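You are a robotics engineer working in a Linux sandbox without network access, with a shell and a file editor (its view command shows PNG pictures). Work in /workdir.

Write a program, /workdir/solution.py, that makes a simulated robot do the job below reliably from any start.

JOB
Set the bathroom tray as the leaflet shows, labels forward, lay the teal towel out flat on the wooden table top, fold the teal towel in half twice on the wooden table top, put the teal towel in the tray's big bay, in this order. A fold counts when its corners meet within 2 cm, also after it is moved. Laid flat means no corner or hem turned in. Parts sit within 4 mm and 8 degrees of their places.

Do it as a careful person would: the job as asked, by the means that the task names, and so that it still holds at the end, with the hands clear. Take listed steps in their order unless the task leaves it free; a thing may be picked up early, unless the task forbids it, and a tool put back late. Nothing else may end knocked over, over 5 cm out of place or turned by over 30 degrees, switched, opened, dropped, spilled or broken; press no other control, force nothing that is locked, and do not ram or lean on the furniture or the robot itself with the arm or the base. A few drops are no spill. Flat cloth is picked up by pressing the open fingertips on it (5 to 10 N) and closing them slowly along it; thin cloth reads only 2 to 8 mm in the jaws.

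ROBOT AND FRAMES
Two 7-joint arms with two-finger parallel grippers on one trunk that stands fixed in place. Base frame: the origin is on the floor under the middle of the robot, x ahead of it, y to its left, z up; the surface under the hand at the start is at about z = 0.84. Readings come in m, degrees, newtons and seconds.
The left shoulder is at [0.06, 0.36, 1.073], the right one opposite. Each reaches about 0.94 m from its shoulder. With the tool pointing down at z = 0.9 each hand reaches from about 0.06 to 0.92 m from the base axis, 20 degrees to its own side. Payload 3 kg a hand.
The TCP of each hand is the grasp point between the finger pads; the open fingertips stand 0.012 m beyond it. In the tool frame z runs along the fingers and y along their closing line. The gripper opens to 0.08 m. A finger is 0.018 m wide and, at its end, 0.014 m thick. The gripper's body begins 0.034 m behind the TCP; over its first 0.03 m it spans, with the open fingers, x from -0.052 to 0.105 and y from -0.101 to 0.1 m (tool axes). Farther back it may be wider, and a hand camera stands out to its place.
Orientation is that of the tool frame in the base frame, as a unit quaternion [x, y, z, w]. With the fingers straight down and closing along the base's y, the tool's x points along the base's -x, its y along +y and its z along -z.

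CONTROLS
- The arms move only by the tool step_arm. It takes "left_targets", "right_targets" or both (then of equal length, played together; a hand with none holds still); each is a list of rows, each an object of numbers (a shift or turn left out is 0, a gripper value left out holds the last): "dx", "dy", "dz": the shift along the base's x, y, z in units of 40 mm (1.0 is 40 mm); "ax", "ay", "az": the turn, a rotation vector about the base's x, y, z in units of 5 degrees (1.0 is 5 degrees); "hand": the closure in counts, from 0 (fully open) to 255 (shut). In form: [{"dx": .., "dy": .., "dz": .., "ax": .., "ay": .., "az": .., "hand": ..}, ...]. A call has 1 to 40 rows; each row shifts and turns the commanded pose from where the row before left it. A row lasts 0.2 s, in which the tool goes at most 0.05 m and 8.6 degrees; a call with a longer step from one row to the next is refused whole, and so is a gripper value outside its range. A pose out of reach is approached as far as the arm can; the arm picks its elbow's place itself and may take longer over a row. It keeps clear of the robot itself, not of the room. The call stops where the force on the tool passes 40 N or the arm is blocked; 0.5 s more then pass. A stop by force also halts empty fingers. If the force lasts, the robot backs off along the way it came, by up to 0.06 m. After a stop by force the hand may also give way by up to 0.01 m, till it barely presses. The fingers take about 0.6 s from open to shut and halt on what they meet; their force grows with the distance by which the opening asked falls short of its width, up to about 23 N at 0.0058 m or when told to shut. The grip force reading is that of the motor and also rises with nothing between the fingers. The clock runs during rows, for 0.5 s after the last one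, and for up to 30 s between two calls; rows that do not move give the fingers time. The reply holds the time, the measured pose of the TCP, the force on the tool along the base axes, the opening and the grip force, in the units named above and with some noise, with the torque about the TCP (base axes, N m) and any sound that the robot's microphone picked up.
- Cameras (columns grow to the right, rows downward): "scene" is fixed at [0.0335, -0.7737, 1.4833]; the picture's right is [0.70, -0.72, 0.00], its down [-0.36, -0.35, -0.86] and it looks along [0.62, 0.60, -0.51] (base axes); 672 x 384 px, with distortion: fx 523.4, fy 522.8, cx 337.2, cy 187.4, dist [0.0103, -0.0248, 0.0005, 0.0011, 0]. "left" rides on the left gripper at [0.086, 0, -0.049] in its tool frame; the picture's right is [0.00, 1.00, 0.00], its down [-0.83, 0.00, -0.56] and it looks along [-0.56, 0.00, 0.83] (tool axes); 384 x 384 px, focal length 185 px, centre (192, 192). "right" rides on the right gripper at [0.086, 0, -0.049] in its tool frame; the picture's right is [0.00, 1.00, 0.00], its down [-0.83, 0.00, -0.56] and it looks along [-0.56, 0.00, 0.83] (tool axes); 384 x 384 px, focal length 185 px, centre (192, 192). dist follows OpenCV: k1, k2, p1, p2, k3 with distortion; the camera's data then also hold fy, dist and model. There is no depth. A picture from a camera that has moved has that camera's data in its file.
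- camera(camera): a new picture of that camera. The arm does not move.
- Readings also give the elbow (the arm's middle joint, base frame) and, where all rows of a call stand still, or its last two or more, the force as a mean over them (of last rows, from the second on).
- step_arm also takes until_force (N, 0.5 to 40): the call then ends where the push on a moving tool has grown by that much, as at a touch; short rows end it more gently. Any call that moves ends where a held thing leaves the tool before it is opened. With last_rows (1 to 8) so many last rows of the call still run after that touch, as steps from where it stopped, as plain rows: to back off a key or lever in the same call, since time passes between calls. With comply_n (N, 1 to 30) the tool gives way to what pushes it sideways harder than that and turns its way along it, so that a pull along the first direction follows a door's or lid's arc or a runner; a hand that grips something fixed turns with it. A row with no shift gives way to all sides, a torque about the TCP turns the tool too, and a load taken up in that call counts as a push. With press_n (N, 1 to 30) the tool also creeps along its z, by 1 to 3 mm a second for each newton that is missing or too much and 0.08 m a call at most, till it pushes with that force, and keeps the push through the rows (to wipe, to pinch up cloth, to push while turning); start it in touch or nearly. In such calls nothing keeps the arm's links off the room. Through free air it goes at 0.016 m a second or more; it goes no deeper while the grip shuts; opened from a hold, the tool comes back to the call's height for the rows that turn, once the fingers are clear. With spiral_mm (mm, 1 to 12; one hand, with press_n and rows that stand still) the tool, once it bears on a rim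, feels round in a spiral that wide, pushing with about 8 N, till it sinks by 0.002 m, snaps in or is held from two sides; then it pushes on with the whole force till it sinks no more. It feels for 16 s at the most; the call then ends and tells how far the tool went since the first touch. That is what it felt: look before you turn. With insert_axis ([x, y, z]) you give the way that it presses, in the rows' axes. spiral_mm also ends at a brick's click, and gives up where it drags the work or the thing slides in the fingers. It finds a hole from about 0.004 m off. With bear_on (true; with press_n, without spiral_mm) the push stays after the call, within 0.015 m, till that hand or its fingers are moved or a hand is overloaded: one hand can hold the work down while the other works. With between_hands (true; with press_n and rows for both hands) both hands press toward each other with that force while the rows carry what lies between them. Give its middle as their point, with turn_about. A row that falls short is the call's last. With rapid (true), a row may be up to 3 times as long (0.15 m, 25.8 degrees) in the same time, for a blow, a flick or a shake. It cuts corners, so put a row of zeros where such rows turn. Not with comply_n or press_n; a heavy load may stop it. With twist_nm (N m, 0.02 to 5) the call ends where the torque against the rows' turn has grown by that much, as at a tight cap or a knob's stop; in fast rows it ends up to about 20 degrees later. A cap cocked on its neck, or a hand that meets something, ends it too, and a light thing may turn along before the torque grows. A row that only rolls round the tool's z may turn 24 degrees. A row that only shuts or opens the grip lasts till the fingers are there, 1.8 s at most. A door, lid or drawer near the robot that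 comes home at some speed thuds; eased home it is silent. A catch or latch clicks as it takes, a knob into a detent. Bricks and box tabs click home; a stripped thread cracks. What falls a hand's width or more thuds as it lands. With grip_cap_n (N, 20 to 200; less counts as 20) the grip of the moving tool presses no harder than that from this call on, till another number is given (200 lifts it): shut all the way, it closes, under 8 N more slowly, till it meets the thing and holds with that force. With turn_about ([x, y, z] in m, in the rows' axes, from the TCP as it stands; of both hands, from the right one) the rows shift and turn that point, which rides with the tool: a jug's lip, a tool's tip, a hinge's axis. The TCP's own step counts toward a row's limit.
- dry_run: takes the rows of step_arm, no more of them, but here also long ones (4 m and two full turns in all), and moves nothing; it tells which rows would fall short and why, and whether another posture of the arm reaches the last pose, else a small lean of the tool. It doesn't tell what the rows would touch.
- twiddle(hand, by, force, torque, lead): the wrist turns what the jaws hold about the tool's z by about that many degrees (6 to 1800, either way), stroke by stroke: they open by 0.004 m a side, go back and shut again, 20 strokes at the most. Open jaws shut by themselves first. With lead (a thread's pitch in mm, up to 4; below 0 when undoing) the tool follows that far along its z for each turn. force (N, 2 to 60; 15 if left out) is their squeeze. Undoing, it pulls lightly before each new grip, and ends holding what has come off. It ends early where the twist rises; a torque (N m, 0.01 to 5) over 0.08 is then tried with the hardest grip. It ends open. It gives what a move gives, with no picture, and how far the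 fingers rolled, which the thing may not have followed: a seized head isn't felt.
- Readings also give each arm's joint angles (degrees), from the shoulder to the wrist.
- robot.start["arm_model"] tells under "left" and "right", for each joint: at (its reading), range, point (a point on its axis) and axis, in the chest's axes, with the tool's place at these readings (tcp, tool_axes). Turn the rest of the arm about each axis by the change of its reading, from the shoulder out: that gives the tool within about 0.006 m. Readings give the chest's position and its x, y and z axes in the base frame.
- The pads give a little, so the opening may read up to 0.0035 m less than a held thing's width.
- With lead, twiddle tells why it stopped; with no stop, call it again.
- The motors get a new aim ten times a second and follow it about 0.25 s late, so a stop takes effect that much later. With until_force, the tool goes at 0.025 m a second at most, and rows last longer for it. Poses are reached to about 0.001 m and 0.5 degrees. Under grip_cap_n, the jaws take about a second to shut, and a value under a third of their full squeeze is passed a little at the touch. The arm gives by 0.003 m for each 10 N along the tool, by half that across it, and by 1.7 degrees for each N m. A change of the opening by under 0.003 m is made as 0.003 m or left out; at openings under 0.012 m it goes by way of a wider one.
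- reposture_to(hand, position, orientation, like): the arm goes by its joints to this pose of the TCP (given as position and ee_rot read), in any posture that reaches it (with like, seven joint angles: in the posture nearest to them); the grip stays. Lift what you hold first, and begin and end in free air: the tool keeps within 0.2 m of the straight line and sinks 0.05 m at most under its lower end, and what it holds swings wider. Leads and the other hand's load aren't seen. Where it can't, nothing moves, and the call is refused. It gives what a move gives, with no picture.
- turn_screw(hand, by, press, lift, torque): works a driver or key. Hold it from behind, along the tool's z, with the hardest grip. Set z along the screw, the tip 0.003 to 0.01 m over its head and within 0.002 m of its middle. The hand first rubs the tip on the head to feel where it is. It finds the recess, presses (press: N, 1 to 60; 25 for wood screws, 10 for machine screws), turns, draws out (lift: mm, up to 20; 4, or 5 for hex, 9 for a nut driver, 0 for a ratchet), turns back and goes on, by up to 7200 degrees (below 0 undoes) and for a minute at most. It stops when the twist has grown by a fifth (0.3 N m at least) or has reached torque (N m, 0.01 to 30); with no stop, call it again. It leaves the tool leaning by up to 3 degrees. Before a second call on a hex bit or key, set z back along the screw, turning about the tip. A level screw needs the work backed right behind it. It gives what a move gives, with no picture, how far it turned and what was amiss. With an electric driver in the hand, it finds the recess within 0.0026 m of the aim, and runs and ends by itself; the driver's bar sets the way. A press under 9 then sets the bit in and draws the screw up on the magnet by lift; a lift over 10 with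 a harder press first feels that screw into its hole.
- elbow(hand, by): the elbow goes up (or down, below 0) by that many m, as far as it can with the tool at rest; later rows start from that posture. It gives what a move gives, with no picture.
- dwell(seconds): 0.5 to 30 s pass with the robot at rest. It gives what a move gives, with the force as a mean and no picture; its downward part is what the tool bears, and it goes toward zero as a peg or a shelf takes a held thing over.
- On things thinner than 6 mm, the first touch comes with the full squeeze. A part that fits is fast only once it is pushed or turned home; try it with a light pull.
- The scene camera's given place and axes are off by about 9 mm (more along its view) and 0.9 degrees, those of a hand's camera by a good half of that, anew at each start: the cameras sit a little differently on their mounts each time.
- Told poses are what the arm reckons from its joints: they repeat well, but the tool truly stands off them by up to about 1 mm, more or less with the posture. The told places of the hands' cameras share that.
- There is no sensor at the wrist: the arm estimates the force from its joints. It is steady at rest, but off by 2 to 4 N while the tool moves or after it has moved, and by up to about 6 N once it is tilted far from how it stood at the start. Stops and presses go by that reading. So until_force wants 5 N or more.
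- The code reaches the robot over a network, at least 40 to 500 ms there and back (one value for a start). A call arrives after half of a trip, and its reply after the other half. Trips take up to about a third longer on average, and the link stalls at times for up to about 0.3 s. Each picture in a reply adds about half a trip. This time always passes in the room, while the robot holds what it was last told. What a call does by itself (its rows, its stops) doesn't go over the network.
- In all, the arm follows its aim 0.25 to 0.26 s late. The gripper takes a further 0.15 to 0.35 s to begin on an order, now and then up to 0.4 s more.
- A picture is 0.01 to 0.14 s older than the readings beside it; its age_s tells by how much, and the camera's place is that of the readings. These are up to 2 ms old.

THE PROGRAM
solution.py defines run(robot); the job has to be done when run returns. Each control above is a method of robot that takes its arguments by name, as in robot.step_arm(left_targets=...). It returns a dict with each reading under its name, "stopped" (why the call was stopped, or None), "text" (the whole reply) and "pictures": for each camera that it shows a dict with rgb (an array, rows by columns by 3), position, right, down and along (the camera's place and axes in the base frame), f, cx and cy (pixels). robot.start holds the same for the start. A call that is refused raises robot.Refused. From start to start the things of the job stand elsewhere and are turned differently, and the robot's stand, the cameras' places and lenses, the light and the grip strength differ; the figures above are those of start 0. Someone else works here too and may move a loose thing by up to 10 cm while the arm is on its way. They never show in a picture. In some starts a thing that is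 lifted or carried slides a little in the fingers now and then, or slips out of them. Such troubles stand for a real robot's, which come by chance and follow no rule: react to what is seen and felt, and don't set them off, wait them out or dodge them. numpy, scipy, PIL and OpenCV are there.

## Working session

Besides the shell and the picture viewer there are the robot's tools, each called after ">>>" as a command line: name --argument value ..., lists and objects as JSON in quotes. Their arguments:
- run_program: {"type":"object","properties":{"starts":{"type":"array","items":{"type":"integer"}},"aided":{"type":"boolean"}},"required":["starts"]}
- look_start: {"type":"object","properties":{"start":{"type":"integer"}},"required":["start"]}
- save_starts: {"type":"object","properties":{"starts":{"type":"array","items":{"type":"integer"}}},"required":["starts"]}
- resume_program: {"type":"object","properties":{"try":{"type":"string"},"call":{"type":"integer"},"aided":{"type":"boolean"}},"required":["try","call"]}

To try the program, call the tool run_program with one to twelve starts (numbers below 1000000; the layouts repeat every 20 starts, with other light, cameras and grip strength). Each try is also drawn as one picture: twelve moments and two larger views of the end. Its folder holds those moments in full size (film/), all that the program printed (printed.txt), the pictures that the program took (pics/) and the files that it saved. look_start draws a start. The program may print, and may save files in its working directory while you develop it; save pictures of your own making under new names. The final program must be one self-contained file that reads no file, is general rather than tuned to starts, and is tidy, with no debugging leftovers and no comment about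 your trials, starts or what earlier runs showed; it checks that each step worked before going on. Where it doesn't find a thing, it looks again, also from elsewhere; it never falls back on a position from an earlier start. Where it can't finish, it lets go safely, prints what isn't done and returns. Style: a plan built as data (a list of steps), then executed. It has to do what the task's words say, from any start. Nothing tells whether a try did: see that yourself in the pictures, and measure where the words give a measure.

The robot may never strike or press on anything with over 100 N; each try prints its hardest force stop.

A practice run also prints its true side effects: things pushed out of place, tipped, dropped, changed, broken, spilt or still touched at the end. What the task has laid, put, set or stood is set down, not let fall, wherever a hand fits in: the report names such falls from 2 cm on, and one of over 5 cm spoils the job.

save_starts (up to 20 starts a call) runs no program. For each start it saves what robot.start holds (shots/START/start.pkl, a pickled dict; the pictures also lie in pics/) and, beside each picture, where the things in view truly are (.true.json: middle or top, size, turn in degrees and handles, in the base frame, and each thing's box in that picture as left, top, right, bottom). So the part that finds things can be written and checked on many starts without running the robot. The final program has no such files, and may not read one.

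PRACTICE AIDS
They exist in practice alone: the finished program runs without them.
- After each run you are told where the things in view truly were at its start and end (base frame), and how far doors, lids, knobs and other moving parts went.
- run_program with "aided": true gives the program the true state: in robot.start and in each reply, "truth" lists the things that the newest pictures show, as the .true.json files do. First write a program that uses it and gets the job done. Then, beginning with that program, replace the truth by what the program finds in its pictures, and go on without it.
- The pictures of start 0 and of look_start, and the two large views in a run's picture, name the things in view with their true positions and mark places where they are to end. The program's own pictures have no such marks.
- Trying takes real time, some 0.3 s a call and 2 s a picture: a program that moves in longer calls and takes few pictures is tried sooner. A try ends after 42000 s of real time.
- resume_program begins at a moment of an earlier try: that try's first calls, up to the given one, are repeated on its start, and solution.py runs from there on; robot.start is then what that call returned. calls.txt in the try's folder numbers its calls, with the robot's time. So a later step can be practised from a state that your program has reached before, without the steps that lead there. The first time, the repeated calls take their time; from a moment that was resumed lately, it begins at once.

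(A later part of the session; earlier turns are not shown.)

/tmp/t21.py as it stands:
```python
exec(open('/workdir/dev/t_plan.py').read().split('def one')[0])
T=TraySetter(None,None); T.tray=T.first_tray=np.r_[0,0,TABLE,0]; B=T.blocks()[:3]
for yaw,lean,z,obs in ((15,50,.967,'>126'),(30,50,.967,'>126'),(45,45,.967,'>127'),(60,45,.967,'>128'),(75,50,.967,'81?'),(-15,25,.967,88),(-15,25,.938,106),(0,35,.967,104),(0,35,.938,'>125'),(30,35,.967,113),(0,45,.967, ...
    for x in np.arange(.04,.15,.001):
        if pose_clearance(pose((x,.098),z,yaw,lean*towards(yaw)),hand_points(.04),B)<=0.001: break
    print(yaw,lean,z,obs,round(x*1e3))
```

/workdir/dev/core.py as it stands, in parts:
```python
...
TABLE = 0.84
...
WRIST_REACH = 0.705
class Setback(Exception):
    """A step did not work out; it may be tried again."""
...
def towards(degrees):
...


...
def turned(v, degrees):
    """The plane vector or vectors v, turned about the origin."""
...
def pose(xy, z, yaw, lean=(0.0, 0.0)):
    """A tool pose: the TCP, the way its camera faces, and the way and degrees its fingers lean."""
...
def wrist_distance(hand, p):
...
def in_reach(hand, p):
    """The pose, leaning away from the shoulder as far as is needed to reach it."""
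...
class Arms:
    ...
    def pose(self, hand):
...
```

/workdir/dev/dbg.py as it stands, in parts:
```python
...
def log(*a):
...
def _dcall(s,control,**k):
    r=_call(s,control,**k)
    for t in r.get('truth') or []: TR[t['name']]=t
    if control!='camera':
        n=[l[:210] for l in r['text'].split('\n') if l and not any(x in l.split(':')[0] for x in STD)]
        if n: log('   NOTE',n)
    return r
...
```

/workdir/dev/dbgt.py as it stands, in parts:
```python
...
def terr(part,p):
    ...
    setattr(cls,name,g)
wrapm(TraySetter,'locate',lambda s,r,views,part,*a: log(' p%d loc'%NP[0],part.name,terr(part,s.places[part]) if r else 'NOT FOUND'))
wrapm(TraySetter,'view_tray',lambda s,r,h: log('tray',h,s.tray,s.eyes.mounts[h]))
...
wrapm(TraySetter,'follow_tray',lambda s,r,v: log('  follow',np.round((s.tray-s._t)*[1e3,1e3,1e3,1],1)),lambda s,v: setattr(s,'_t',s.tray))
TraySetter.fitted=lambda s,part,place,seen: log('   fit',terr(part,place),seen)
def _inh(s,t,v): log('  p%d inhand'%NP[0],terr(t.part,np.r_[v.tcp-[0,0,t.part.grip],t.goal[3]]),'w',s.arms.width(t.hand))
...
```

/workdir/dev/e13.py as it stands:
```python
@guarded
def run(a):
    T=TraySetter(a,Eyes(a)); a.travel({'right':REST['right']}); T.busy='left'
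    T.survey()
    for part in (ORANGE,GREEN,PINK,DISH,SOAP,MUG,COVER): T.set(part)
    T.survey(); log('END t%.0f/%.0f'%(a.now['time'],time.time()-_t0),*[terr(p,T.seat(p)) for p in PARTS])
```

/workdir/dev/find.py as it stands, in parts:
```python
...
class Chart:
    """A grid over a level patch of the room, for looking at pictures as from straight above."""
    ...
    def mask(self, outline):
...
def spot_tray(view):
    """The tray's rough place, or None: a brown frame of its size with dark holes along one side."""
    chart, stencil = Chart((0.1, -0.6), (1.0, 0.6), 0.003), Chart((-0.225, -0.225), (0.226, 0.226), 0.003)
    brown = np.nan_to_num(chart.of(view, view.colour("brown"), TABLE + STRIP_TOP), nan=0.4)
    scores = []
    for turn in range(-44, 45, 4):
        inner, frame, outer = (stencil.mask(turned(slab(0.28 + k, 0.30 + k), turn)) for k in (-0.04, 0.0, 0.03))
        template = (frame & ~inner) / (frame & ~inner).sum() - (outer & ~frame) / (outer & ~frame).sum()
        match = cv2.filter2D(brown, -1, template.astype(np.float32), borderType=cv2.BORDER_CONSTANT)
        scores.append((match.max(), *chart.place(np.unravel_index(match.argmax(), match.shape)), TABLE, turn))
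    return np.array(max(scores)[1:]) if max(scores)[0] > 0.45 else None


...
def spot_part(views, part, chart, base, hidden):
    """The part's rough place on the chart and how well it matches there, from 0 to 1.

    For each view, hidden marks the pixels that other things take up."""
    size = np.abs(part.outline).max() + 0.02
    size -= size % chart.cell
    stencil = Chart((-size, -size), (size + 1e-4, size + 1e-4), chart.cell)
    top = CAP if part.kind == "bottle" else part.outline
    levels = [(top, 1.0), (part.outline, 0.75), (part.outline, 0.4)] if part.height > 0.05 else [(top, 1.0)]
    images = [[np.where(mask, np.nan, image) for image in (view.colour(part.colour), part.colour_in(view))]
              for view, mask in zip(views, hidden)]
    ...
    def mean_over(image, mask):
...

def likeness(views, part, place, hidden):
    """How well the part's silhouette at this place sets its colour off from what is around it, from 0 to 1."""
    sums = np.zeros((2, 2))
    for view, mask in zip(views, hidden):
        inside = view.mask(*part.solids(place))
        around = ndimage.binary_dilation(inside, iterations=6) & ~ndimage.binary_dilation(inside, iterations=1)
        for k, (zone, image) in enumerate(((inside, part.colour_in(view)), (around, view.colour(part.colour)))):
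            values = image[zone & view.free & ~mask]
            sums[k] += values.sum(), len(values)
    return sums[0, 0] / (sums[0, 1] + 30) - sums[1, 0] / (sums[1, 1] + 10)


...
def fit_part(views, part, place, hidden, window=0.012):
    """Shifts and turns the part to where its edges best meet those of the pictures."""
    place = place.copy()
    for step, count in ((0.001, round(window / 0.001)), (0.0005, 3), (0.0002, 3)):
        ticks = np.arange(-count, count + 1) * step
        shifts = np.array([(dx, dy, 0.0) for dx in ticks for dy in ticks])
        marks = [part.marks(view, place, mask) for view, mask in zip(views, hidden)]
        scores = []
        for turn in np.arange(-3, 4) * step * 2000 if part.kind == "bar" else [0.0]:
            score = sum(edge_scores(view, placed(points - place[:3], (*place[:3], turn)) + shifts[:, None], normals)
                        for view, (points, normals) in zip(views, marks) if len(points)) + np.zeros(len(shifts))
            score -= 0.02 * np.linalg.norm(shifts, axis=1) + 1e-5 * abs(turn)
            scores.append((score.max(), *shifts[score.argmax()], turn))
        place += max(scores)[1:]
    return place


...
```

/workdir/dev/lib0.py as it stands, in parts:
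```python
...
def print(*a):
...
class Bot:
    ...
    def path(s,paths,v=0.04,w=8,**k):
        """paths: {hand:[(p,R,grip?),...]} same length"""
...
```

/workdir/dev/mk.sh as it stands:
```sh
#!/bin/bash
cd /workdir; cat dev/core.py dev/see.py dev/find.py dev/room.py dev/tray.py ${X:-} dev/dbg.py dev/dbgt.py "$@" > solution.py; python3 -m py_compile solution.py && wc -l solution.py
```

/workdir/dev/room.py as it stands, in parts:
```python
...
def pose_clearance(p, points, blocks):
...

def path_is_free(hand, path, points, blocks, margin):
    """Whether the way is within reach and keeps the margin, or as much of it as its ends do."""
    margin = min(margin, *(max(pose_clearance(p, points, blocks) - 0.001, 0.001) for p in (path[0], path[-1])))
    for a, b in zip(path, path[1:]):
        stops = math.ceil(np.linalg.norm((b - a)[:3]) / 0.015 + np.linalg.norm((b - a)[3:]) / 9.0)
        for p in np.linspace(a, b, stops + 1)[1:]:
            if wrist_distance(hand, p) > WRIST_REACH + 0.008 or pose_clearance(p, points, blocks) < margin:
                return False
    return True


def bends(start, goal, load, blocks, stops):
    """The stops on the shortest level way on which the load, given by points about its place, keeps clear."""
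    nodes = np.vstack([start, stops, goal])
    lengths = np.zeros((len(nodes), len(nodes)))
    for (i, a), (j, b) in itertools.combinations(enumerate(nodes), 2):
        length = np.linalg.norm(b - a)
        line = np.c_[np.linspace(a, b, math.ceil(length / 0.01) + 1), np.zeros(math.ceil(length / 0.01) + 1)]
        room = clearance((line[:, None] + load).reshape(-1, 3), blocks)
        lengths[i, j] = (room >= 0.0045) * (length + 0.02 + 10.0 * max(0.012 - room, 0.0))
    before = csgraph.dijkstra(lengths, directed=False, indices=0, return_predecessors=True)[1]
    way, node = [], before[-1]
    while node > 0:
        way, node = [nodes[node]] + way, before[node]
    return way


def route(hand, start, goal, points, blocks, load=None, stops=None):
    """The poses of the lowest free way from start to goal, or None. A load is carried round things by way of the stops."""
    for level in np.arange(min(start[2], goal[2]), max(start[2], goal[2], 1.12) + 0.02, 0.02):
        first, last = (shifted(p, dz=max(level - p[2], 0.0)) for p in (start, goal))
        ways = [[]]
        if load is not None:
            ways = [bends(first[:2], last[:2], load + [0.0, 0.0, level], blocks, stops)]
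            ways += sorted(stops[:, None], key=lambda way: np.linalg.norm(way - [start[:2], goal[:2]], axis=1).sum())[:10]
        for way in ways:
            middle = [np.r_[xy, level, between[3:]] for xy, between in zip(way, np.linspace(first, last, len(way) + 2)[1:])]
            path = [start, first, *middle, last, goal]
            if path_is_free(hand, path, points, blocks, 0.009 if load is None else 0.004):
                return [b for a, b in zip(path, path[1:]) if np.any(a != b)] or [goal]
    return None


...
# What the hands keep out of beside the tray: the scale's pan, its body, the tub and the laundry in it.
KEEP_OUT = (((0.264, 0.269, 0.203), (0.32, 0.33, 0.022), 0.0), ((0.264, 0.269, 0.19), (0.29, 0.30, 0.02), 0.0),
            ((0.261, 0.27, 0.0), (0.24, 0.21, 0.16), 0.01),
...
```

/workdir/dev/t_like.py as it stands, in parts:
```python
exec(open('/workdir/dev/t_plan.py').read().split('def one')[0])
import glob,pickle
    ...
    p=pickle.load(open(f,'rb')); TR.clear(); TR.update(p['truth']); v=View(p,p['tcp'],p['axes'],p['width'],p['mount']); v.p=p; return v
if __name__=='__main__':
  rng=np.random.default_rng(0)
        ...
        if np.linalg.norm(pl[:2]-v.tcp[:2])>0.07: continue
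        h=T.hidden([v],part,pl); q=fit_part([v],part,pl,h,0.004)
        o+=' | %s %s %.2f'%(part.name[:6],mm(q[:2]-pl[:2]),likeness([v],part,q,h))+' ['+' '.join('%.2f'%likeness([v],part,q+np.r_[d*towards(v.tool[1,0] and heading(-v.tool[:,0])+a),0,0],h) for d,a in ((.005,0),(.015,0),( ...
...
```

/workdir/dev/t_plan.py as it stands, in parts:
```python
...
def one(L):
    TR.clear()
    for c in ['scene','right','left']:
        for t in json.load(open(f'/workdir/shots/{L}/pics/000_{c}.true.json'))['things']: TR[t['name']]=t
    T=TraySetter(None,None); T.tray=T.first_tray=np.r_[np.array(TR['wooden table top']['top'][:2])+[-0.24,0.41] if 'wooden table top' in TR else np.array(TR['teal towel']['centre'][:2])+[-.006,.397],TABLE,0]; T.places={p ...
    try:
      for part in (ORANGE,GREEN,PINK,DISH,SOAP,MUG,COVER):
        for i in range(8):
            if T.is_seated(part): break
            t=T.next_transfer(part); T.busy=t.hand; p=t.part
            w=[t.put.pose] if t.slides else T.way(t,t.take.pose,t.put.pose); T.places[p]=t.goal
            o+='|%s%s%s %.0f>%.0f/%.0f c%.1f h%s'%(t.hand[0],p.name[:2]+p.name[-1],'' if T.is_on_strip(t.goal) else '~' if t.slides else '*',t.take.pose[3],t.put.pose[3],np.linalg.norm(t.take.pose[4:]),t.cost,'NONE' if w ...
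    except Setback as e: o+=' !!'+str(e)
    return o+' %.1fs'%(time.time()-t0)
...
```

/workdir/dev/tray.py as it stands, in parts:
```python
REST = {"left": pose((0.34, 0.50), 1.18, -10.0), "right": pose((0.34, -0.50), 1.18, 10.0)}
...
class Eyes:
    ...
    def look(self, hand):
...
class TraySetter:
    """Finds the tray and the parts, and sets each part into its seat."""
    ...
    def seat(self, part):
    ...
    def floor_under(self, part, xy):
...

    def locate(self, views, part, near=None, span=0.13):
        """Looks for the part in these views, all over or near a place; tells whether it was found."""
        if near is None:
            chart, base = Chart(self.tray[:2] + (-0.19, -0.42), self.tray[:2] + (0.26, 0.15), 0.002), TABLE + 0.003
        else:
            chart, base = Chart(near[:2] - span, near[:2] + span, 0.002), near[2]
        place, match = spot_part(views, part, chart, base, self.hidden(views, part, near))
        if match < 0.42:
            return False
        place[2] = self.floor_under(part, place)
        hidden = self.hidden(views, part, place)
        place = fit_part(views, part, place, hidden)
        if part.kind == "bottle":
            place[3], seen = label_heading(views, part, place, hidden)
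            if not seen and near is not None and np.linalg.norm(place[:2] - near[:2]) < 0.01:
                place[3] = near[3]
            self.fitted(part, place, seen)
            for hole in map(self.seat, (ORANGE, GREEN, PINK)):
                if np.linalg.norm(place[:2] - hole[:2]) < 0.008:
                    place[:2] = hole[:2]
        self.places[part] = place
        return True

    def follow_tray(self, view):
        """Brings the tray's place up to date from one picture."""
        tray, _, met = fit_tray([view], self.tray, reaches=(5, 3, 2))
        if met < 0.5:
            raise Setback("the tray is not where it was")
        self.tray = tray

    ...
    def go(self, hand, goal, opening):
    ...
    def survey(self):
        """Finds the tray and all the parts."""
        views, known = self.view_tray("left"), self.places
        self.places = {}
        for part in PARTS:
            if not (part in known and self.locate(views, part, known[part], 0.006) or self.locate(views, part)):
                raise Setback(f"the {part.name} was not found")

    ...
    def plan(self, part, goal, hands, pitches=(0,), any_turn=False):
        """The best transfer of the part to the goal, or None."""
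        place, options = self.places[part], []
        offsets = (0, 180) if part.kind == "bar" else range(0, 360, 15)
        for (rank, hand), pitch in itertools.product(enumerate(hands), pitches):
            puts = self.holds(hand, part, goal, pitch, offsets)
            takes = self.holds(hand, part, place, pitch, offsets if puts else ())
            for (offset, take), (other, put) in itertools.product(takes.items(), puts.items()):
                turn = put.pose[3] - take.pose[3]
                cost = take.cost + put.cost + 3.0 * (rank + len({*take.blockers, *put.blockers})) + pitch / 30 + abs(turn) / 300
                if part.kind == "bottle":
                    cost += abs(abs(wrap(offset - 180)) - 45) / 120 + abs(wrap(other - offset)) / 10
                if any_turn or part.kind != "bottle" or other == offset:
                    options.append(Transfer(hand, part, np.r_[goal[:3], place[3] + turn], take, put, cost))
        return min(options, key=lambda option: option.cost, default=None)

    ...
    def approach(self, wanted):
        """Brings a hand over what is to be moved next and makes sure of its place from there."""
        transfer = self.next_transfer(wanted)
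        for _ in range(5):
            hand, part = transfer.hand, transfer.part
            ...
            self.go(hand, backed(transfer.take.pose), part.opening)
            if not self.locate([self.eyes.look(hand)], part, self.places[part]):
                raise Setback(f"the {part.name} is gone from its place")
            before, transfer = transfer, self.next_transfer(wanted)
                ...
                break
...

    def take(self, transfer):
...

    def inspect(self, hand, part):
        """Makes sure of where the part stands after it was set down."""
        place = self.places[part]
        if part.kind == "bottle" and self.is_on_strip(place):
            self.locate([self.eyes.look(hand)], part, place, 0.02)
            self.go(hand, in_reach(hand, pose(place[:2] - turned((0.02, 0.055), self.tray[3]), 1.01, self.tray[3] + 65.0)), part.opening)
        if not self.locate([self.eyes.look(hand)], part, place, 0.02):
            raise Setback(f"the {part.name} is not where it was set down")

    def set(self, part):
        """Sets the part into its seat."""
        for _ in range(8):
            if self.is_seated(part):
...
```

```bash
cd /workdir; python3 - <<'E'
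s=open('dev/find.py').read()
s=s.replace('''    """The part's rough place on the chart and how well it matches there, from 0 to 1.
''','''    """The likeliest few rough places of the part on the chart.
''')
a=s.index("    scores = []\n    for turn in range(0, 180, 10)"); b=s.index('def likeness')
s=s[:a]+'''    turns, matches = range(0, 180, 10) if part.kind == "bar" else [0], []
    for turn in turns:
        match = np.mean([mean_over(image, stencil.mask(turned(outline, turn)))
                         for image, (outline, _) in zip(layers, levels)], 0)
        if len(levels) == 1:
            inside = stencil.mask(turned(top, turn))
            match -= mean_over(layers[0], ndimage.binary_dilation(inside, iterations=round(0.008 / chart.cell)) & ~inside)
        matches.append(match)
    best, places = np.max(matches, 0), []
    while len(places) < 4 and best.max() > 0.3:
        index = np.unravel_index(best.argmax(), best.shape)
        places.append(np.r_[chart.place(index), base, turns[np.argmax([match[index] for match in matches])]])
        best[np.linalg.norm(chart.xy - places[-1][:2], axis=2) < 0.018] = 0.0
    return places


'''+s[b:]
s=s.replace('''    """Shifts and turns the part to where its edges best meet those of the pictures."""
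''','''    """Shifts and turns the part to where its edges best meet those of the pictures; also tells how well they meet."""
''').replace('''        place += max(scores)[1:]
    return place
''','''        place += max(scores)[1:]
    return place, max(scores)[0] / (sum(len(points) for points, _ in marks) + 5)
''')
open('dev/find.py','w').write(s)
s=open('dev/tray.py').read()
a=s.index('    def locate'); b=s.index('        if part.kind == "bottle":\n            place[3], seen')
s=s[:a]+'''    def locate(self, views, part, near=None, span=0.13):
        """Looks for the part in these views, all over or near a place; tells whether it was found."""
        if near is None:
            chart, base = Chart(self.tray[:2] + (-0.19, -0.42), self.tray[:2] + (0.26, 0.15), 0.002), TABLE + 0.003
        else:
            chart, base = Chart(near[:2] - span, near[:2] + span + 0.002, 0.002), near[2]
        fits = []
        for place in [near] * (near is not None) + spot_part(views, part, chart, base, self.hidden(views, part, near)) * (span > 0):
            bonus = 0.1 * (place is near)
            place = np.r_[place[:2], self.floor_under(part, place), place[3]]
            hidden = self.hidden(views, part, place)
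            place, sharpness = fit_part(views, part, place, hidden, 0.012 if span else 0.003)
            like = likeness(views, part, place, hidden)
            if like > 0.35:
                fits.append((like + sharpness + bonus, len(fits), place, hidden, like, sharpness))
        if not fits:
            return False
        place, hidden = max(fits)[2:4]
        self.fits = fits
'''+s[b:]
open('dev/tray.py','w').write(s)
s=open('dev/t_like.py').read()
s=s[:s.index("        h=T.hidden")]+'''        for k in range(4):
            near=pl+np.r_[(0.001,0.02,0.04,0.09)[k]*towards(rng.uniform(0,360)),0,0]; T.places[part]=near
            ok=T.locate([v],part,near,0.13 if v.tool[2,2]<-0.9 else 0)
            if not ok: o+=' NO'; continue
            F=sorted(T.fits,key=lambda f:-f[0]); e=np.linalg.norm(F[0][2][:2]-pl[:2]); bad=[f for f in F if np.linalg.norm(f[2][:2]-pl[:2])>0.004]
            o+=(' | '+part.name[:4] if k==0 else '')+' %s%.0f(%.2f %.2f)'%('!!' if e>.004 else '',e*1e3,*F[0][4:])+('[%.2f %.2f]'%bad[0][4:] if bad else '')
        T.places[part]=pl
    print(o)
'''
s=s.replace("if __name__","log=lambda *a:0\nif __name__")
open('dev/t_like.py','w').write(s)
E
dev/mk.sh dev/e13.py; python3 dev/t_like.py
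```

```text
1185 solution.py
tart300/p005.pkl appr | oran 2(0.61 1.00)[0.48 0.75] 2(0.61 1.01)[0.58 0.81] 2(0.61 1.01)[0.52 0.53] 2(0.61 1.01)[0.48 0.75] | pink 2(0.93 1.27)[0.51 0.74] 2(0.93 1.27)[0.51 0.74] 2(0.94 1.27)[0.77 0.82] 2(0.93 1.27)[0.70 0.79]
tart300/p006.pkl appr | oran 1(0.75 1.39)[0.52 0.89] 1(0.75 1.40)[0.61 0.80] 1(0.75 1.40)[0.51 0.85] 1(0.75 1.40)[0.51 0.85] | pink 2(0.84 1.44)[0.70 1.00] 2(0.84 1.43)[0.66 0.94] 2(0.84 1.43)[0.84 1.29] 2(0.84 1.43)[0.66 0.99]
tart300/p007.pkl appr | oran 2(0.63 1.02)[0.45 0.75] 2(0.63 1.01)[0.79 0.80] 2(0.63 1.01)[0.73 0.77] 2(0.63 1.01)[0.70 0.68] | pink 2(0.91 1.25)[0.78 0.45] 2(0.94 1.15) 2(0.92 1.25)[0.78 0.80] 2(0.93 1.24)[0.78 0.78]
tart300/p009.pkl insp | oran 1(0.73 1.21)[0.58 0.88] 1(0.73 1.17)[0.58 0.88] 1(0.73 1.20)[0.58 0.89] 1(0.73 1.20)[0.59 0.89]
tart300/p010.pkl insp | oran 1(0.61 1.26)[0.50 0.77] 2(0.61 1.26)[0.57 0.88] 2(0.61 1.26)[0.50 0.77] 2(0.61 1.26)[0.50 0.77] | mug 2(0.92 1.36)[0.72 0.89] 2(0.92 1.36)[0.74 0.86] 2(0.92 1.35)[0.74 0.79] !!217(0.40 0.61)[0.40 0.61]
tart300/p011.pkl appr | mug 2(0.90 1.28)[0.76 0.89] 2(0.90 1.28)[0.75 0.88] 2(0.90 1.28)[0.75 0.88] 2(0.90 1.28)[0.76 0.88]
tart300/p013.pkl insp | mug 2(0.84 1.24)[0.70 0.91] 2(0.84 1.24)[0.69 0.90] 2(0.84 1.24)[0.82 0.78] 2(0.84 1.24)[0.69 0.90]
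tart300/p014.pkl appr | oran 1(0.54 1.15) !!22(0.39 0.62)[0.39 0.62] !!42(0.45 0.63)[0.45 0.63] NO
tart303/p005.pkl appr | oran 3(0.63 1.05)[0.63 0.92] 3(0.63 1.04)[0.63 0.96] 3(0.63 1.05)[0.63 0.90] 3(0.63 1.04)[0.63 0.96]
tart307/p005.pkl appr | oran 1(0.73 1.14)[0.37 0.68] 1(0.73 1.11)[0.36 0.68] 1(0.73 1.12)[0.75 0.79] 1(0.73 1.11)[0.64 0.85]
tart310/p005.pkl appr | oran 0(0.72 1.16)[0.46 0.84] 0(0.72 1.16)[0.71 0.80] 0(0.72 1.16)[0.46 0.84] 0(0.72 1.16)[0.47 0.84]
tart313/p005.pkl appr | oran 1(0.58 1.20) 1(0.58 1.20)[0.40 0.76] 1(0.58 1.20) 1(0.58 1.20)[0.60 0.53]
tart313/p007.pkl insp | oran 2(0.74 1.47)[0.53 1.00] 2(0.74 1.47)[0.52 0.99] 2(0.73 1.47)[0.55 1.02] 2(0.73 1.47)[0.55 1.02]
tart313/p008.pkl insp | oran 2(0.66 1.29)[0.39 0.80] 1(0.66 1.30) 1(0.66 1.30)[0.41 0.80] 1(0.66 1.30)[0.40 0.80] | mug 1(0.83 1.44)[0.62 0.96] 1(0.84 1.44)[0.63 0.95] 1(0.84 1.44)[0.66 0.98] 1(0.84 1.44)[0.82 0.90]
tart313/p009.pkl appr | gree 1(0.60 1.31)[0.58 0.77] 1(0.60 1.31)[0.58 0.77] 1(0.60 1.31)[0.40 0.79] 1(0.60 1.31)[0.41 0.74] | pink 1(0.85 1.00) 1(0.85 0.99) 1(0.85 0.99) 1(0.85 0.99)[0.57 0.57]
tart313/p011.pkl insp | gree 1(0.78 1.13)[0.45 0.83] 1(0.78 1.13)[0.71 0.77] 1(0.78 1.13)[0.62 0.80] 1(0.78 1.14)[0.36 0.49] | pink 1(0.81 1.02)[0.61 0.86] 1(0.81 1.02)[0.61 0.86] 1(0.81 1.02)[0.61 0.86] 1(0.81 1.02)[0.61 0.86] | mug 1(0.72 1.39)[0.48 0.97] 1(0.72 1.40)[0.48 0.97] 1(0.72 1.40)[0.46 0.95] 1(0.72 1.40)
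tart313/p012.pkl appr | gree 1(0.85 1.19)[0.59 0.88] 1(0.85 1.19)[0.61 0.72] 1(0.85 1.18)[0.62 0.73] 1(0.84 1.18)[0.51 0.69] | pink 1(0.79 1.16)[0.51 0.85] 1(0.79 1.15)[0.69 0.74] 1(0.80 1.15)[0.51 0.85] 1(0.79 1.16)[0.64 0.86]
tart313/p014.pkl insp | pink 1(0.83 1.19)[0.52 0.40] 1(0.83 1.18)[0.55 0.89] 1(0.84 1.18)[0.57 0.92] 1(0.83 1.17)[0.57 0.92]
tart313/p015.pkl appr | oran 2(0.60 1.31) NO NO NO
tart314/p005.pkl appr | oran 1(0.67 1.22)[0.74 0.70] 1(0.66 1.21)[0.74 0.71] 1(0.67 1.21)[0.74 0.71] 1(0.66 1.21)[0.71 0.89]
tart314/p007.pkl insp | oran 1(0.64 1.51)[0.63 0.84] 2(0.64 1.51)[0.46 0.90] 2(0.64 1.51) 2(0.64 1.50)
tart314/p008.pkl insp | oran 1(0.60 1.32)[0.43 0.80] 2(0.60 1.31)[0.59 1.09] 1(0.60 1.31)[0.39 0.83] 1(0.60 1.31)[0.44 0.79] | mug 2(0.90 1.33)[0.68 0.78] 2(0.90 1.33)[0.76 0.83] 2(0.90 1.33)[0.75 0.82] !!251(0.47 0.59)[0.47 0.59]
tart314/p009.pkl appr | gree 2(0.72 1.29)[0.60 0.93] 1(0.72 1.28)[0.52 0.78] 2(0.72 1.28)[0.52 0.78] 2(0.72 1.28)[0.55 0.73]
tart314/p011.pkl insp | gree 1(0.74 1.30)[0.59 0.49] 1(0.74 1.30)[0.40 0.70] 1(0.74 1.30)[0.60 0.73] 1(0.74 1.30)[0.65 0.67] | pink 1(0.88 1.37)[0.61 0.75] 1(0.88 1.37)[0.62 0.75] 1(0.88 1.38)[0.59 0.92] 1(0.88 1.38)[0.60 0.91]
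tart314/p012.pkl appr | oran 1(0.53 1.24) !!18(0.43 0.95)[0.43 0.95] NO NO
```

```bash
cd /workdir; python3 - <<'E'
s=open('dev/room.py').read()
a=s.index('def path_is_free'); b=s.index('def bends')
s=s[:a]+'''def leg_is_free(hand, a, b, points, blocks, margin):
    stops = math.ceil(np.linalg.norm((b - a)[:3]) / 0.015 + np.linalg.norm((b - a)[3:]) / 9.0)
    return all(wrist_distance(hand, p) <= WRIST_REACH + 0.008 and pose_clearance(p, points, blocks) >= margin
               for p in np.linspace(a, b, stops + 1)[1:])


'''+s[b:]
s=s.replace('''    for level in np.arange(min(start[2]''','''    margin = 0.009 if load is None else 0.004
    ends = [min(margin, pose_clearance(p, points, blocks) - 0.001) for p in (start, goal)]
    for level in np.arange(min(start[2]''')
s=s.replace('''            if path_is_free(hand, path, points, blocks, 0.009 if load is None else 0.004):
''','''            margins = [ends[0], *[max(min(ends), 0.003)] * (len(middle) + 1), ends[1]]
            if all(leg_is_free(hand, a, b, points, blocks, least) for a, b, least in zip(path, path[1:], margins)):
''')
open('dev/room.py','w').write(s)
s=open('dev/tray.py').read()
s=s.replace("if like > 0.35:","if like > 0.4 and like + sharpness > 1.35:")
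s=s.replace("+ pitch / 30 + abs(turn) / 300","+ pitch / 30\n                cost += (abs(turn) + abs(take.pose[3] - self.arms.pose(hand)[3])) / 300 + pitch * max(put.pose[3] - 35, take.pose[3] - 35, 0) / 400")
s=s.replace("self.locate([self.eyes.look(hand)], part, self.places[part]):\n                raise Setback(f\"the {part.name} is gone from its place\")","self.confirm(hand, part):\n                self.survey()")
s=s.replace('''    def follow_tray(''','''    def confirm(self, hand, part):
        """Looks for the part from where the hand is; from a low side view, only at its known place."""
        return self.locate([self.eyes.look(hand)], part, self.places[part], 0.13 * (np.linalg.norm(self.arms.pose(hand)[4:]) < 15))

    def follow_tray(''')
a=s.index('    def inspect'); b=s.index('    def set(self')
s=s[:a]+'''    def inspect(self, hand, part):
        """Makes sure of where the part stands after it was set down."""
        place = self.places[part]
        found = self.confirm(hand, part)
        if part.kind == "bottle" and np.linalg.norm(place[:2] - self.seat(part)[:2]) < 0.01:
            for yaw in (65.0, -60.0):
                self.go(hand, in_reach(hand, pose(place[:2] - turned((0.05, 0.0), self.tray[3] + yaw), 1.0 if yaw > 0 else 1.08, self.tray[3] + yaw)), part.opening)
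                found = self.confirm(hand, part)
        if not found:
            self.survey()

'''+s[b:]
s=s.replace("self.locate(views, part, known[part], 0.006) or self.locate(views, part)","self.locate(views, part, known[part], 0.0) or self.locate(views, part)")
open('dev/tray.py','w').write(s)
s=open('dev/t_plan.py').read().replace("T=TraySetter(None,None); T.tray=T.first_tray=np.r_[np","T=TraySetter(type('A',(),dict(pose=staticmethod(lambda h:REST[h]))),None); T.tray=T.first_tray=np.r_[np"); open('dev/t_plan.py','w').write(s)
s=open('dev/dbgt.py').read().replace("log('   fit',terr(part,place),seen)","log('   fit',terr(part,place),seen)").replace("terr(part,s.places[part]) if r else 'NOT FOUND')","terr(part,s.places[part])+' q%.2f/%.2f'%max(s.fits)[4:] if r else 'NOT FOUND')"); open('dev/dbgt.py','w').write(s)
s=open('dev/dbg.py').read().replace("if n: log('   NOTE',n)","n=[l for l in n if 'changed by as much as was asked' not in l]\n        if n: log('   NOTE',n)"); open('dev/dbg.py','w').write(s)
E
dev/mk.sh dev/e13.py; OMP_NUM_THREADS=1 python3 dev/t_plan.py | cut -c1-330
```

```text
1191 solution.py
0 |lore 45>15/0 c1.0 h41|lmug* -75>-75/0 c0.3 h34|lore 30>30/50 c3.1 h35|lgre 25>60/0 c1.5 h41|lgre -0>0/25 c1.5 h35|lpie 5>-15/0 c0.7 h41|rsoh -10>90/0 c2.6 h41|rsop 78>90/0 c1.4 h56|rmug 45>45/0 c0.3 h52|rmur~ 90>90/0 c0.6 h18|rmur 45>45/0 c0.5 h102 10.3s
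1 |lore -194>45/0 c2.0 h92|lore 15>15/50 c5.4 h35|lgre -94>-195/0 c3.8 h98|lgre -0>0/25 c1.6 h35|lpie -107>30/0 c1.2 h98|lmug* -66>-75/0 c0.3 h20|rsoh -10>90/0 c2.6 h41|rsop 78>90/0 c1.4 h56|rmug 45>45/0 c0.4 h41|rmur~ 90>90/0 c0.6 h18|rmur 45>45/0 c0.5 h102 8.7s
2 |lore 45>15/0 c1.1 h41|lmug* -58>-60/0 c0.3 h34|lore 30>30/50 c3.2 h35|lgre 25>60/0 c1.6 h41|lgre -0>0/25 c1.6 h35|lpie 5>-15/0 c0.7 h41|rsoh -10>90/0 c2.6 h41|rsop 78>90/0 c1.4 h56|rmug 45>45/0 c0.3 h52|rmur~ 90>90/0 c0.6 h18|rmur 45>45/0 c0.5 h102 7.8s
3 |lore -28>-120/0 c2.1 h52|lore 15>15/50 c4.3 h35|lgre -144>45/0 c1.5 h98|lgre 0>0/25 c1.6 h35|lpie 5>-15/0 c0.7 h41|lmug* -75>-75/0 c0.2 h20|rsoh -10>90/0 c2.5 h41|rsop 78>90/0 c1.4 h56|rmug 45>45/0 c0.3 h41|rmur~ 75>75/0 c1.0 h18|rmur 30>30/0 c0.6 h102 8.6s
4 |lore 45>15/0 c1.1 h41|lore 15>15/50 c4.3 h35|lgre 7>45/0 c0.7 h52|lgre 0>0/25 c1.6 h35|lpie 5>-15/0 c0.7 h41|lmug* -75>-75/0 c0.2 h20|rsoh -10>90/0 c2.5 h41|rsop 30>90/0 c0.5 h56|rmug 45>45/0 c0.3 h41|rmur 23>30/0 c0.5 h102 6.6s
5 |lore 45>15/0 c1.1 h41|lore 15>15/50 c4.3 h35|lgre -121>45/0 c1.3 h52|lgre 0>-0/25 c1.6 h35|lpie 5>-15/0 c0.7 h41|lmug* -77>-75/0 c0.2 h20|rsoh -10>90/0 c2.6 h41|rsop 78>90/0 c1.4 h56|rmug 45>45/0 c0.4 h41|rmur~ 90>90/0 c0.6 h18|rmur 45>45/0 c0.5 h102 8.0s
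6 |lore 15>-15/0 c0.8 h41|lore 15>15/50 c4.3 h35|lgre -12>45/0 c0.6 h41|lgre 0>-0/25 c1.6 h35|lpie -216>30/0 c2.2 h52|rsoh -10>90/0 c2.6 h58|rsop 125>90/0 c0.7 h56|rmug 36>45/0 c0.4 h41|rmur~ 90>90/0 c0.6 h18|rmur 45>45/0 c0.5 h102 7.9s
7 |lore 15>-15/0 c0.8 h41|lore 0>-0/50 c5.5 h35|lgre -159>45/0 c1.7 h98|lgre 0>0/25 c1.6 h35|lpie -34>30/0 c0.9 h52|lmug* -75>-75/0 c0.2 h20|rsoh -10>90/0 c2.5 h41|rsop 78>90/0 c1.3 h56|rmug 45>45/0 c0.3 h41|rmur~ 60>60/0 c0.6 h18|rmur 45>45/0 c0.5 h102 10.0s
8 |lore 45>15/0 c1.1 h41|lore 15>15/50 c4.3 h35|lgre -173>60/0 c3.8 h98|lgre 0>15/25 c1.6 h35|lpie 5>-15/0 c0.7 h41|lmug* -75>-75/0 c0.2 h20|rsoh -10>90/0 c2.6 h41|rsop 78>90/0 c1.4 h56|rmug 45>45/0 c0.4 h41|rmur~ 90>90/0 c0.6 h18|rmur 45>45/0 c0.5 h102 8.7s
9 |lore -206>45/0 c2.1 h118|lore 15>15/50 c4.5 h35|lgre -8>45/0 c0.6 h41|lgre 0>0/25 c1.6 h35|lpie -49>30/0 c0.9 h52|lmug* -76>-75/0 c0.2 h20|rsoh -10>90/0 c2.5 h41|rsop -18>90/0 c0.9 h56|rmug 45>45/0 c0.3 h41|rmur~ 90>90/0 c0.6 h18|rmur 45>45/0 c0.5 h102 7.0s
10 |lore -174>45/0 c1.8 h52|lore 0>-0/50 c6.4 h35|lgre 62>-15/0 c1.2 h41|lgre 0>0/25 c1.5 h35|lpie -122>30/0 c1.4 h98|lmug* -59>-60/0 c0.2 h20|rsoh -10>90/0 c2.6 h41|rsop 25>90/0 c0.5 h56|rmug 45>45/0 c0.4 h41|rmur~ 90>90/0 c0.6 h18|rmur 45>45/0 c0.5 h102 7.2s
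11 |lore 15>-15/0 c0.8 h41|lmug* -65>-75/0 c0.3 h20|lore 30>30/50 c3.0 h35|lgre -90>45/0 c1.0 h52|lgre 0>0/25 c1.6 h35|lpie 51>30/0 c1.7 h41|rsoh -10>90/0 c2.5 h41|rsop 57>90/0 c1.9 h56|rmug 45>45/0 c0.3 h41|rmur 64>45/0 c0.4 h102 6.5s
12 |lore 15>-15/0 c0.8 h98|lmug* -45>-45/0 c0.3 h20|lore 30>30/50 c3.0 h35|lgre -69>45/0 c0.9 h98|lgre 0>0/25 c1.6 h35|lpie -96>30/0 c1.1 h52|rsoh -10>90/0 c2.5 h41|rsop 78>90/0 c1.4 h56|rmug 45>45/0 c0.3 h41|rmur~ 90>90/0 c0.6 h18|rmur 45>45/0 c0.5 h102 8.2s
13 |lore -3>45/0 c0.7 h52|lmug* -22>-15/0 c0.4 h20|lore 30>30/50 c3.2 h35|lgre 25>60/0 c1.5 h41|lgre 0>-0/25 c1.6 h35|lpie 5>-15/0 c0.7 h98|lsoh~ -97>-97/0 c0.6 h0|rsoh -7>90/0 c0.6 h41|rsop~ 92>92/0 c1.0 h16|rsop 92>90/0 c0.7 h56|rmug 45>45/0 c0.4 h41|rmur 60>45/0 c0.4 h102 7.3s
14 |lore -76>45/0 c0.9 h52|lgre* -81>-60/0 c0.5 h38|lore 15>15/50 c4.2 h35|lgre 60>60/0 c1.0 h41|lgre -0>-0/25 c1.6 h35|lpie 5>-15/0 c0.7 h41|lmug* -75>-75/0 c0.2 h20|rsoh -10>90/0 c2.6 h41|rsop -16>90/0 c1.4 h56|rmug 45>45/0 c0.4 h41|rmur 72>45/0 c0.5 h102 8.1s
15 |lore 45>15/0 c1.1 h41|lgre* -74>-75/0 c0.5 h38|lore 15>15/50 c4.3 h35|lgre 60>60/0 c1.0 h41|lgre 0>-0/25 c1.6 h35|lpie 5>-15/0 c0.7 h41|lmug* -75>-75/0 c0.2 h20|rsoh -10>90/0 c2.6 h41|rsop 78>90/0 c1.4 h56|rmug 45>45/0 c0.4 h41|rmur~ 90>90/0 c0.6 h18|rmur 45>45/0 c0.5 h102 8.8s
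16 |lore 45>15/0 c1.1 h41|lore 15>15/50 c5.0 h35|lgre -152>30/0 c1.6 h98|lgre 0>0/25 c1.6 h35|lpie 5>-15/0 c0.8 h41|lmug* -75>-75/0 c0.3 h20|rsoh -10>90/0 c2.5 h41|rsop 78>90/0 c1.4 h56|rmug 45>45/0 c0.3 h41|rmur~ 90>90/0 c0.6 h18|rmur 45>45/0 c0.5 h102 7.0s
17 |lore -27>-15/0 c0.6 h52|lore 15>15/50 c4.2 h35|lgre 51>-15/0 c1.1 h41|lgre -0>0/25 c1.5 h35|lpie 5>-15/0 c0.7 h41|lmug* -60>-60/0 c0.2 h20|rsoh -10>90/0 c2.6 h41|rsop 6>90/0 c0.5 h56|rmug 45>45/0 c0.4 h41|rmur 27>30/0 c1.2 h102 7.4s
18 |lore -37>-15/0 c0.6 h52|lore 30>30/50 c2.9 h35|lgre -23>-120/0 c2.2 h52|lgre 0>0/25 c1.5 h35|lpie 5>-15/0 c0.7 h41|lmug* -55>-60/0 c0.2 h20|rsoh -10>90/0 c2.6 h41|rsop 78>90/0 c1.4 h56|rmug 45>45/0 c0.4 h41|rmur~ 90>90/0 c0.6 h18|rmur 45>45/0 c0.5 h102 7.0s
19 |lore 45>15/0 c1.0 h41|lore 15>15/50 c4.2 h35|lgre -104>45/0 c1.1 h52|lgre -0>0/25 c1.5 h35|lpie 5>-15/0 c0.7 h41|lmug* -58>-60/0 c0.2 h20|rsoh -10>90/0 c2.6 h41|rsop 78>90/0 c1.4 h56|rmug 45>45/0 c0.4 h41|rmur~ 90>90/0 c0.6 h18|rmur 45>45/0 c0.5 h102 7.4s
```

```bash
cd /workdir; sed -i 's/((0.264, 0.269, 0.203), (0.32, 0.33, 0.022), 0.0)/((0.264, 0.269, 0.206), (0.324, 0.334, 0.02), 0.0)/' dev/room.py; dev/mk.sh dev/e13.py;  python3 /tmp/t21.py; OMP_NUM_THREADS=1 python3 dev/t_plan.py 3 18 7 10| cut -c1-330; python3 dev/mock.py 0; tail -2 /tmp/m_start0/log.txt
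```

```text
1191 solution.py
15 50 0.967 >126 120
30 50 0.967 >126 149
45 45 0.967 >127 126
60 45 0.967 >128 149
75 50 0.967 81? 149
-15 25 0.967 88 82
-15 25 0.938 106 93
0 35 0.967 104 113
0 35 0.938 >125 138
30 35 0.967 113 115
0 45 0.967 116 136
0 45 0.938 >126 149
3 |lore -223>45/0 c2.2 h52|lore 15>15/50 c4.3 h35|lgre -144>45/0 c1.5 h98|lgre 0>0/25 c1.6 h35|lpie 5>-15/0 c0.7 h41|lmug* -75>-75/0 c0.2 h20|rsoh -10>90/0 c2.5 h41|rsop 78>90/0 c1.4 h56|rmug 45>45/0 c0.3 h41|rmur~ 75>75/0 c1.0 h18|rmur 30>30/0 c0.6 h102 11.5s
18 |lore -37>-15/0 c0.6 h52|lore 30>30/50 c2.7 h35|lgre -218>45/0 c2.2 h52|lgre 0>0/25 c1.5 h35|lpie 5>-15/0 c0.7 h41|lmug* -55>-60/0 c0.2 h20|rsoh -10>90/0 c2.6 h41|rsop 78>90/0 c1.4 h56|rmug 45>45/0 c0.4 h41|rmur~ 90>90/0 c0.6 h18|rmur 45>45/0 c0.5 h102 8.7s
7 |lore 15>-15/0 c0.8 h41|lore 15>15/45 c5.2 h35|lgre -159>45/0 c1.7 h98|lgre 0>0/25 c1.6 h35|lpie -34>30/0 c0.9 h52|lmug* -75>-75/0 c0.2 h20|rsoh -10>90/0 c2.5 h41|rsop 78>90/0 c1.3 h56|rmug 45>45/0 c0.3 h41|rmur~ 60>60/0 c0.6 h18|rmur 45>45/0 c0.5 h102 8.2s
10 |lore -174>45/0 c1.8 h52|lore 15>15/45 c5.1 h35|lgre 62>-15/0 c1.2 h41|lgre 0>0/25 c1.5 h35|lpie -122>30/0 c1.4 h98|lmug* -59>-60/0 c0.2 h20|rsoh -10>90/0 c2.6 h41|rsop 25>90/0 c0.5 h56|rmug 45>45/0 c0.4 h41|rmur~ 90>90/0 c0.6 h18|rmur 45>45/0 c0.5 h102 11.2s
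TypeError: can't multiply sequence by non-int of type 'numpy.bool'

Traceback (most recent call last):
  File "/workdir/dev/mock.py", line 26, in <module>
    m=Mock(); runpy.run_path('/workdir/solution.py')['run'](m); print('mock ok, sim time %.0f'%m.d['time'])
              ~~~~~~~~~~~~~~~~~~~~~~~~~~~~~~~~~~~~~~~~~~~~~^^^
  File "/workdir/solution.py", line 1147, in run
    try: f(a)
         ~^^^
  File "/workdir/solution.py", line 1190, in run
    for part in (ORANGE,GREEN,PINK,DISH,SOAP,MUG,COVER): T.set(part)
                                                         ~~~~~^^^^^^
  File "/workdir/solution.py", line 1109, in set
    transfer = self.approach(part)
  File "/workdir/solution.py", line 1172, in g
    r=f(s,*a,**k)
  File "/workdir/solution.py", line 1035, in approach
    if not self.confirm(hand, part):
           ~~~~~~~~~~~~^^^^^^^^^^^^
  File "/workdir/solution.py", line 853, in confirm
    return self.locate([self.eyes.look(hand)], part, self.places[part], 0.13 * (np.linalg.norm(self.arms.pose(hand)[4:]) < 15))
           ~~~~~~~~~~~^^^^^^^^^^^^^^^^^^^^^^^^^^^^^^^^^^^^^^^^^^^^^^^^^^^^^^^^^^^^^^^^^^^^^^^^^^^^^^^^^^^^^^^^^^^^^^^^^^^^^^^^^
  File "/workdir/solution.py", line 1172, in g
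    r=f(s,*a,**k)
  File "/workdir/solution.py", line 828, in locate
    for place in [near] * (near is not None) + spot_part(views, part, chart, base, self.hidden(views, part, near)) * (span > 0):
                                               ~~~~~~~~~~~~~~~~~~~~~~~~~~~~~~~~~~~~~~~~~~~~~~~~~~~~~~~~~~~~~~~~~~~~^~~~~~~~~~~~
TypeError: can't multiply sequence by non-int of type 'numpy.bool'
```

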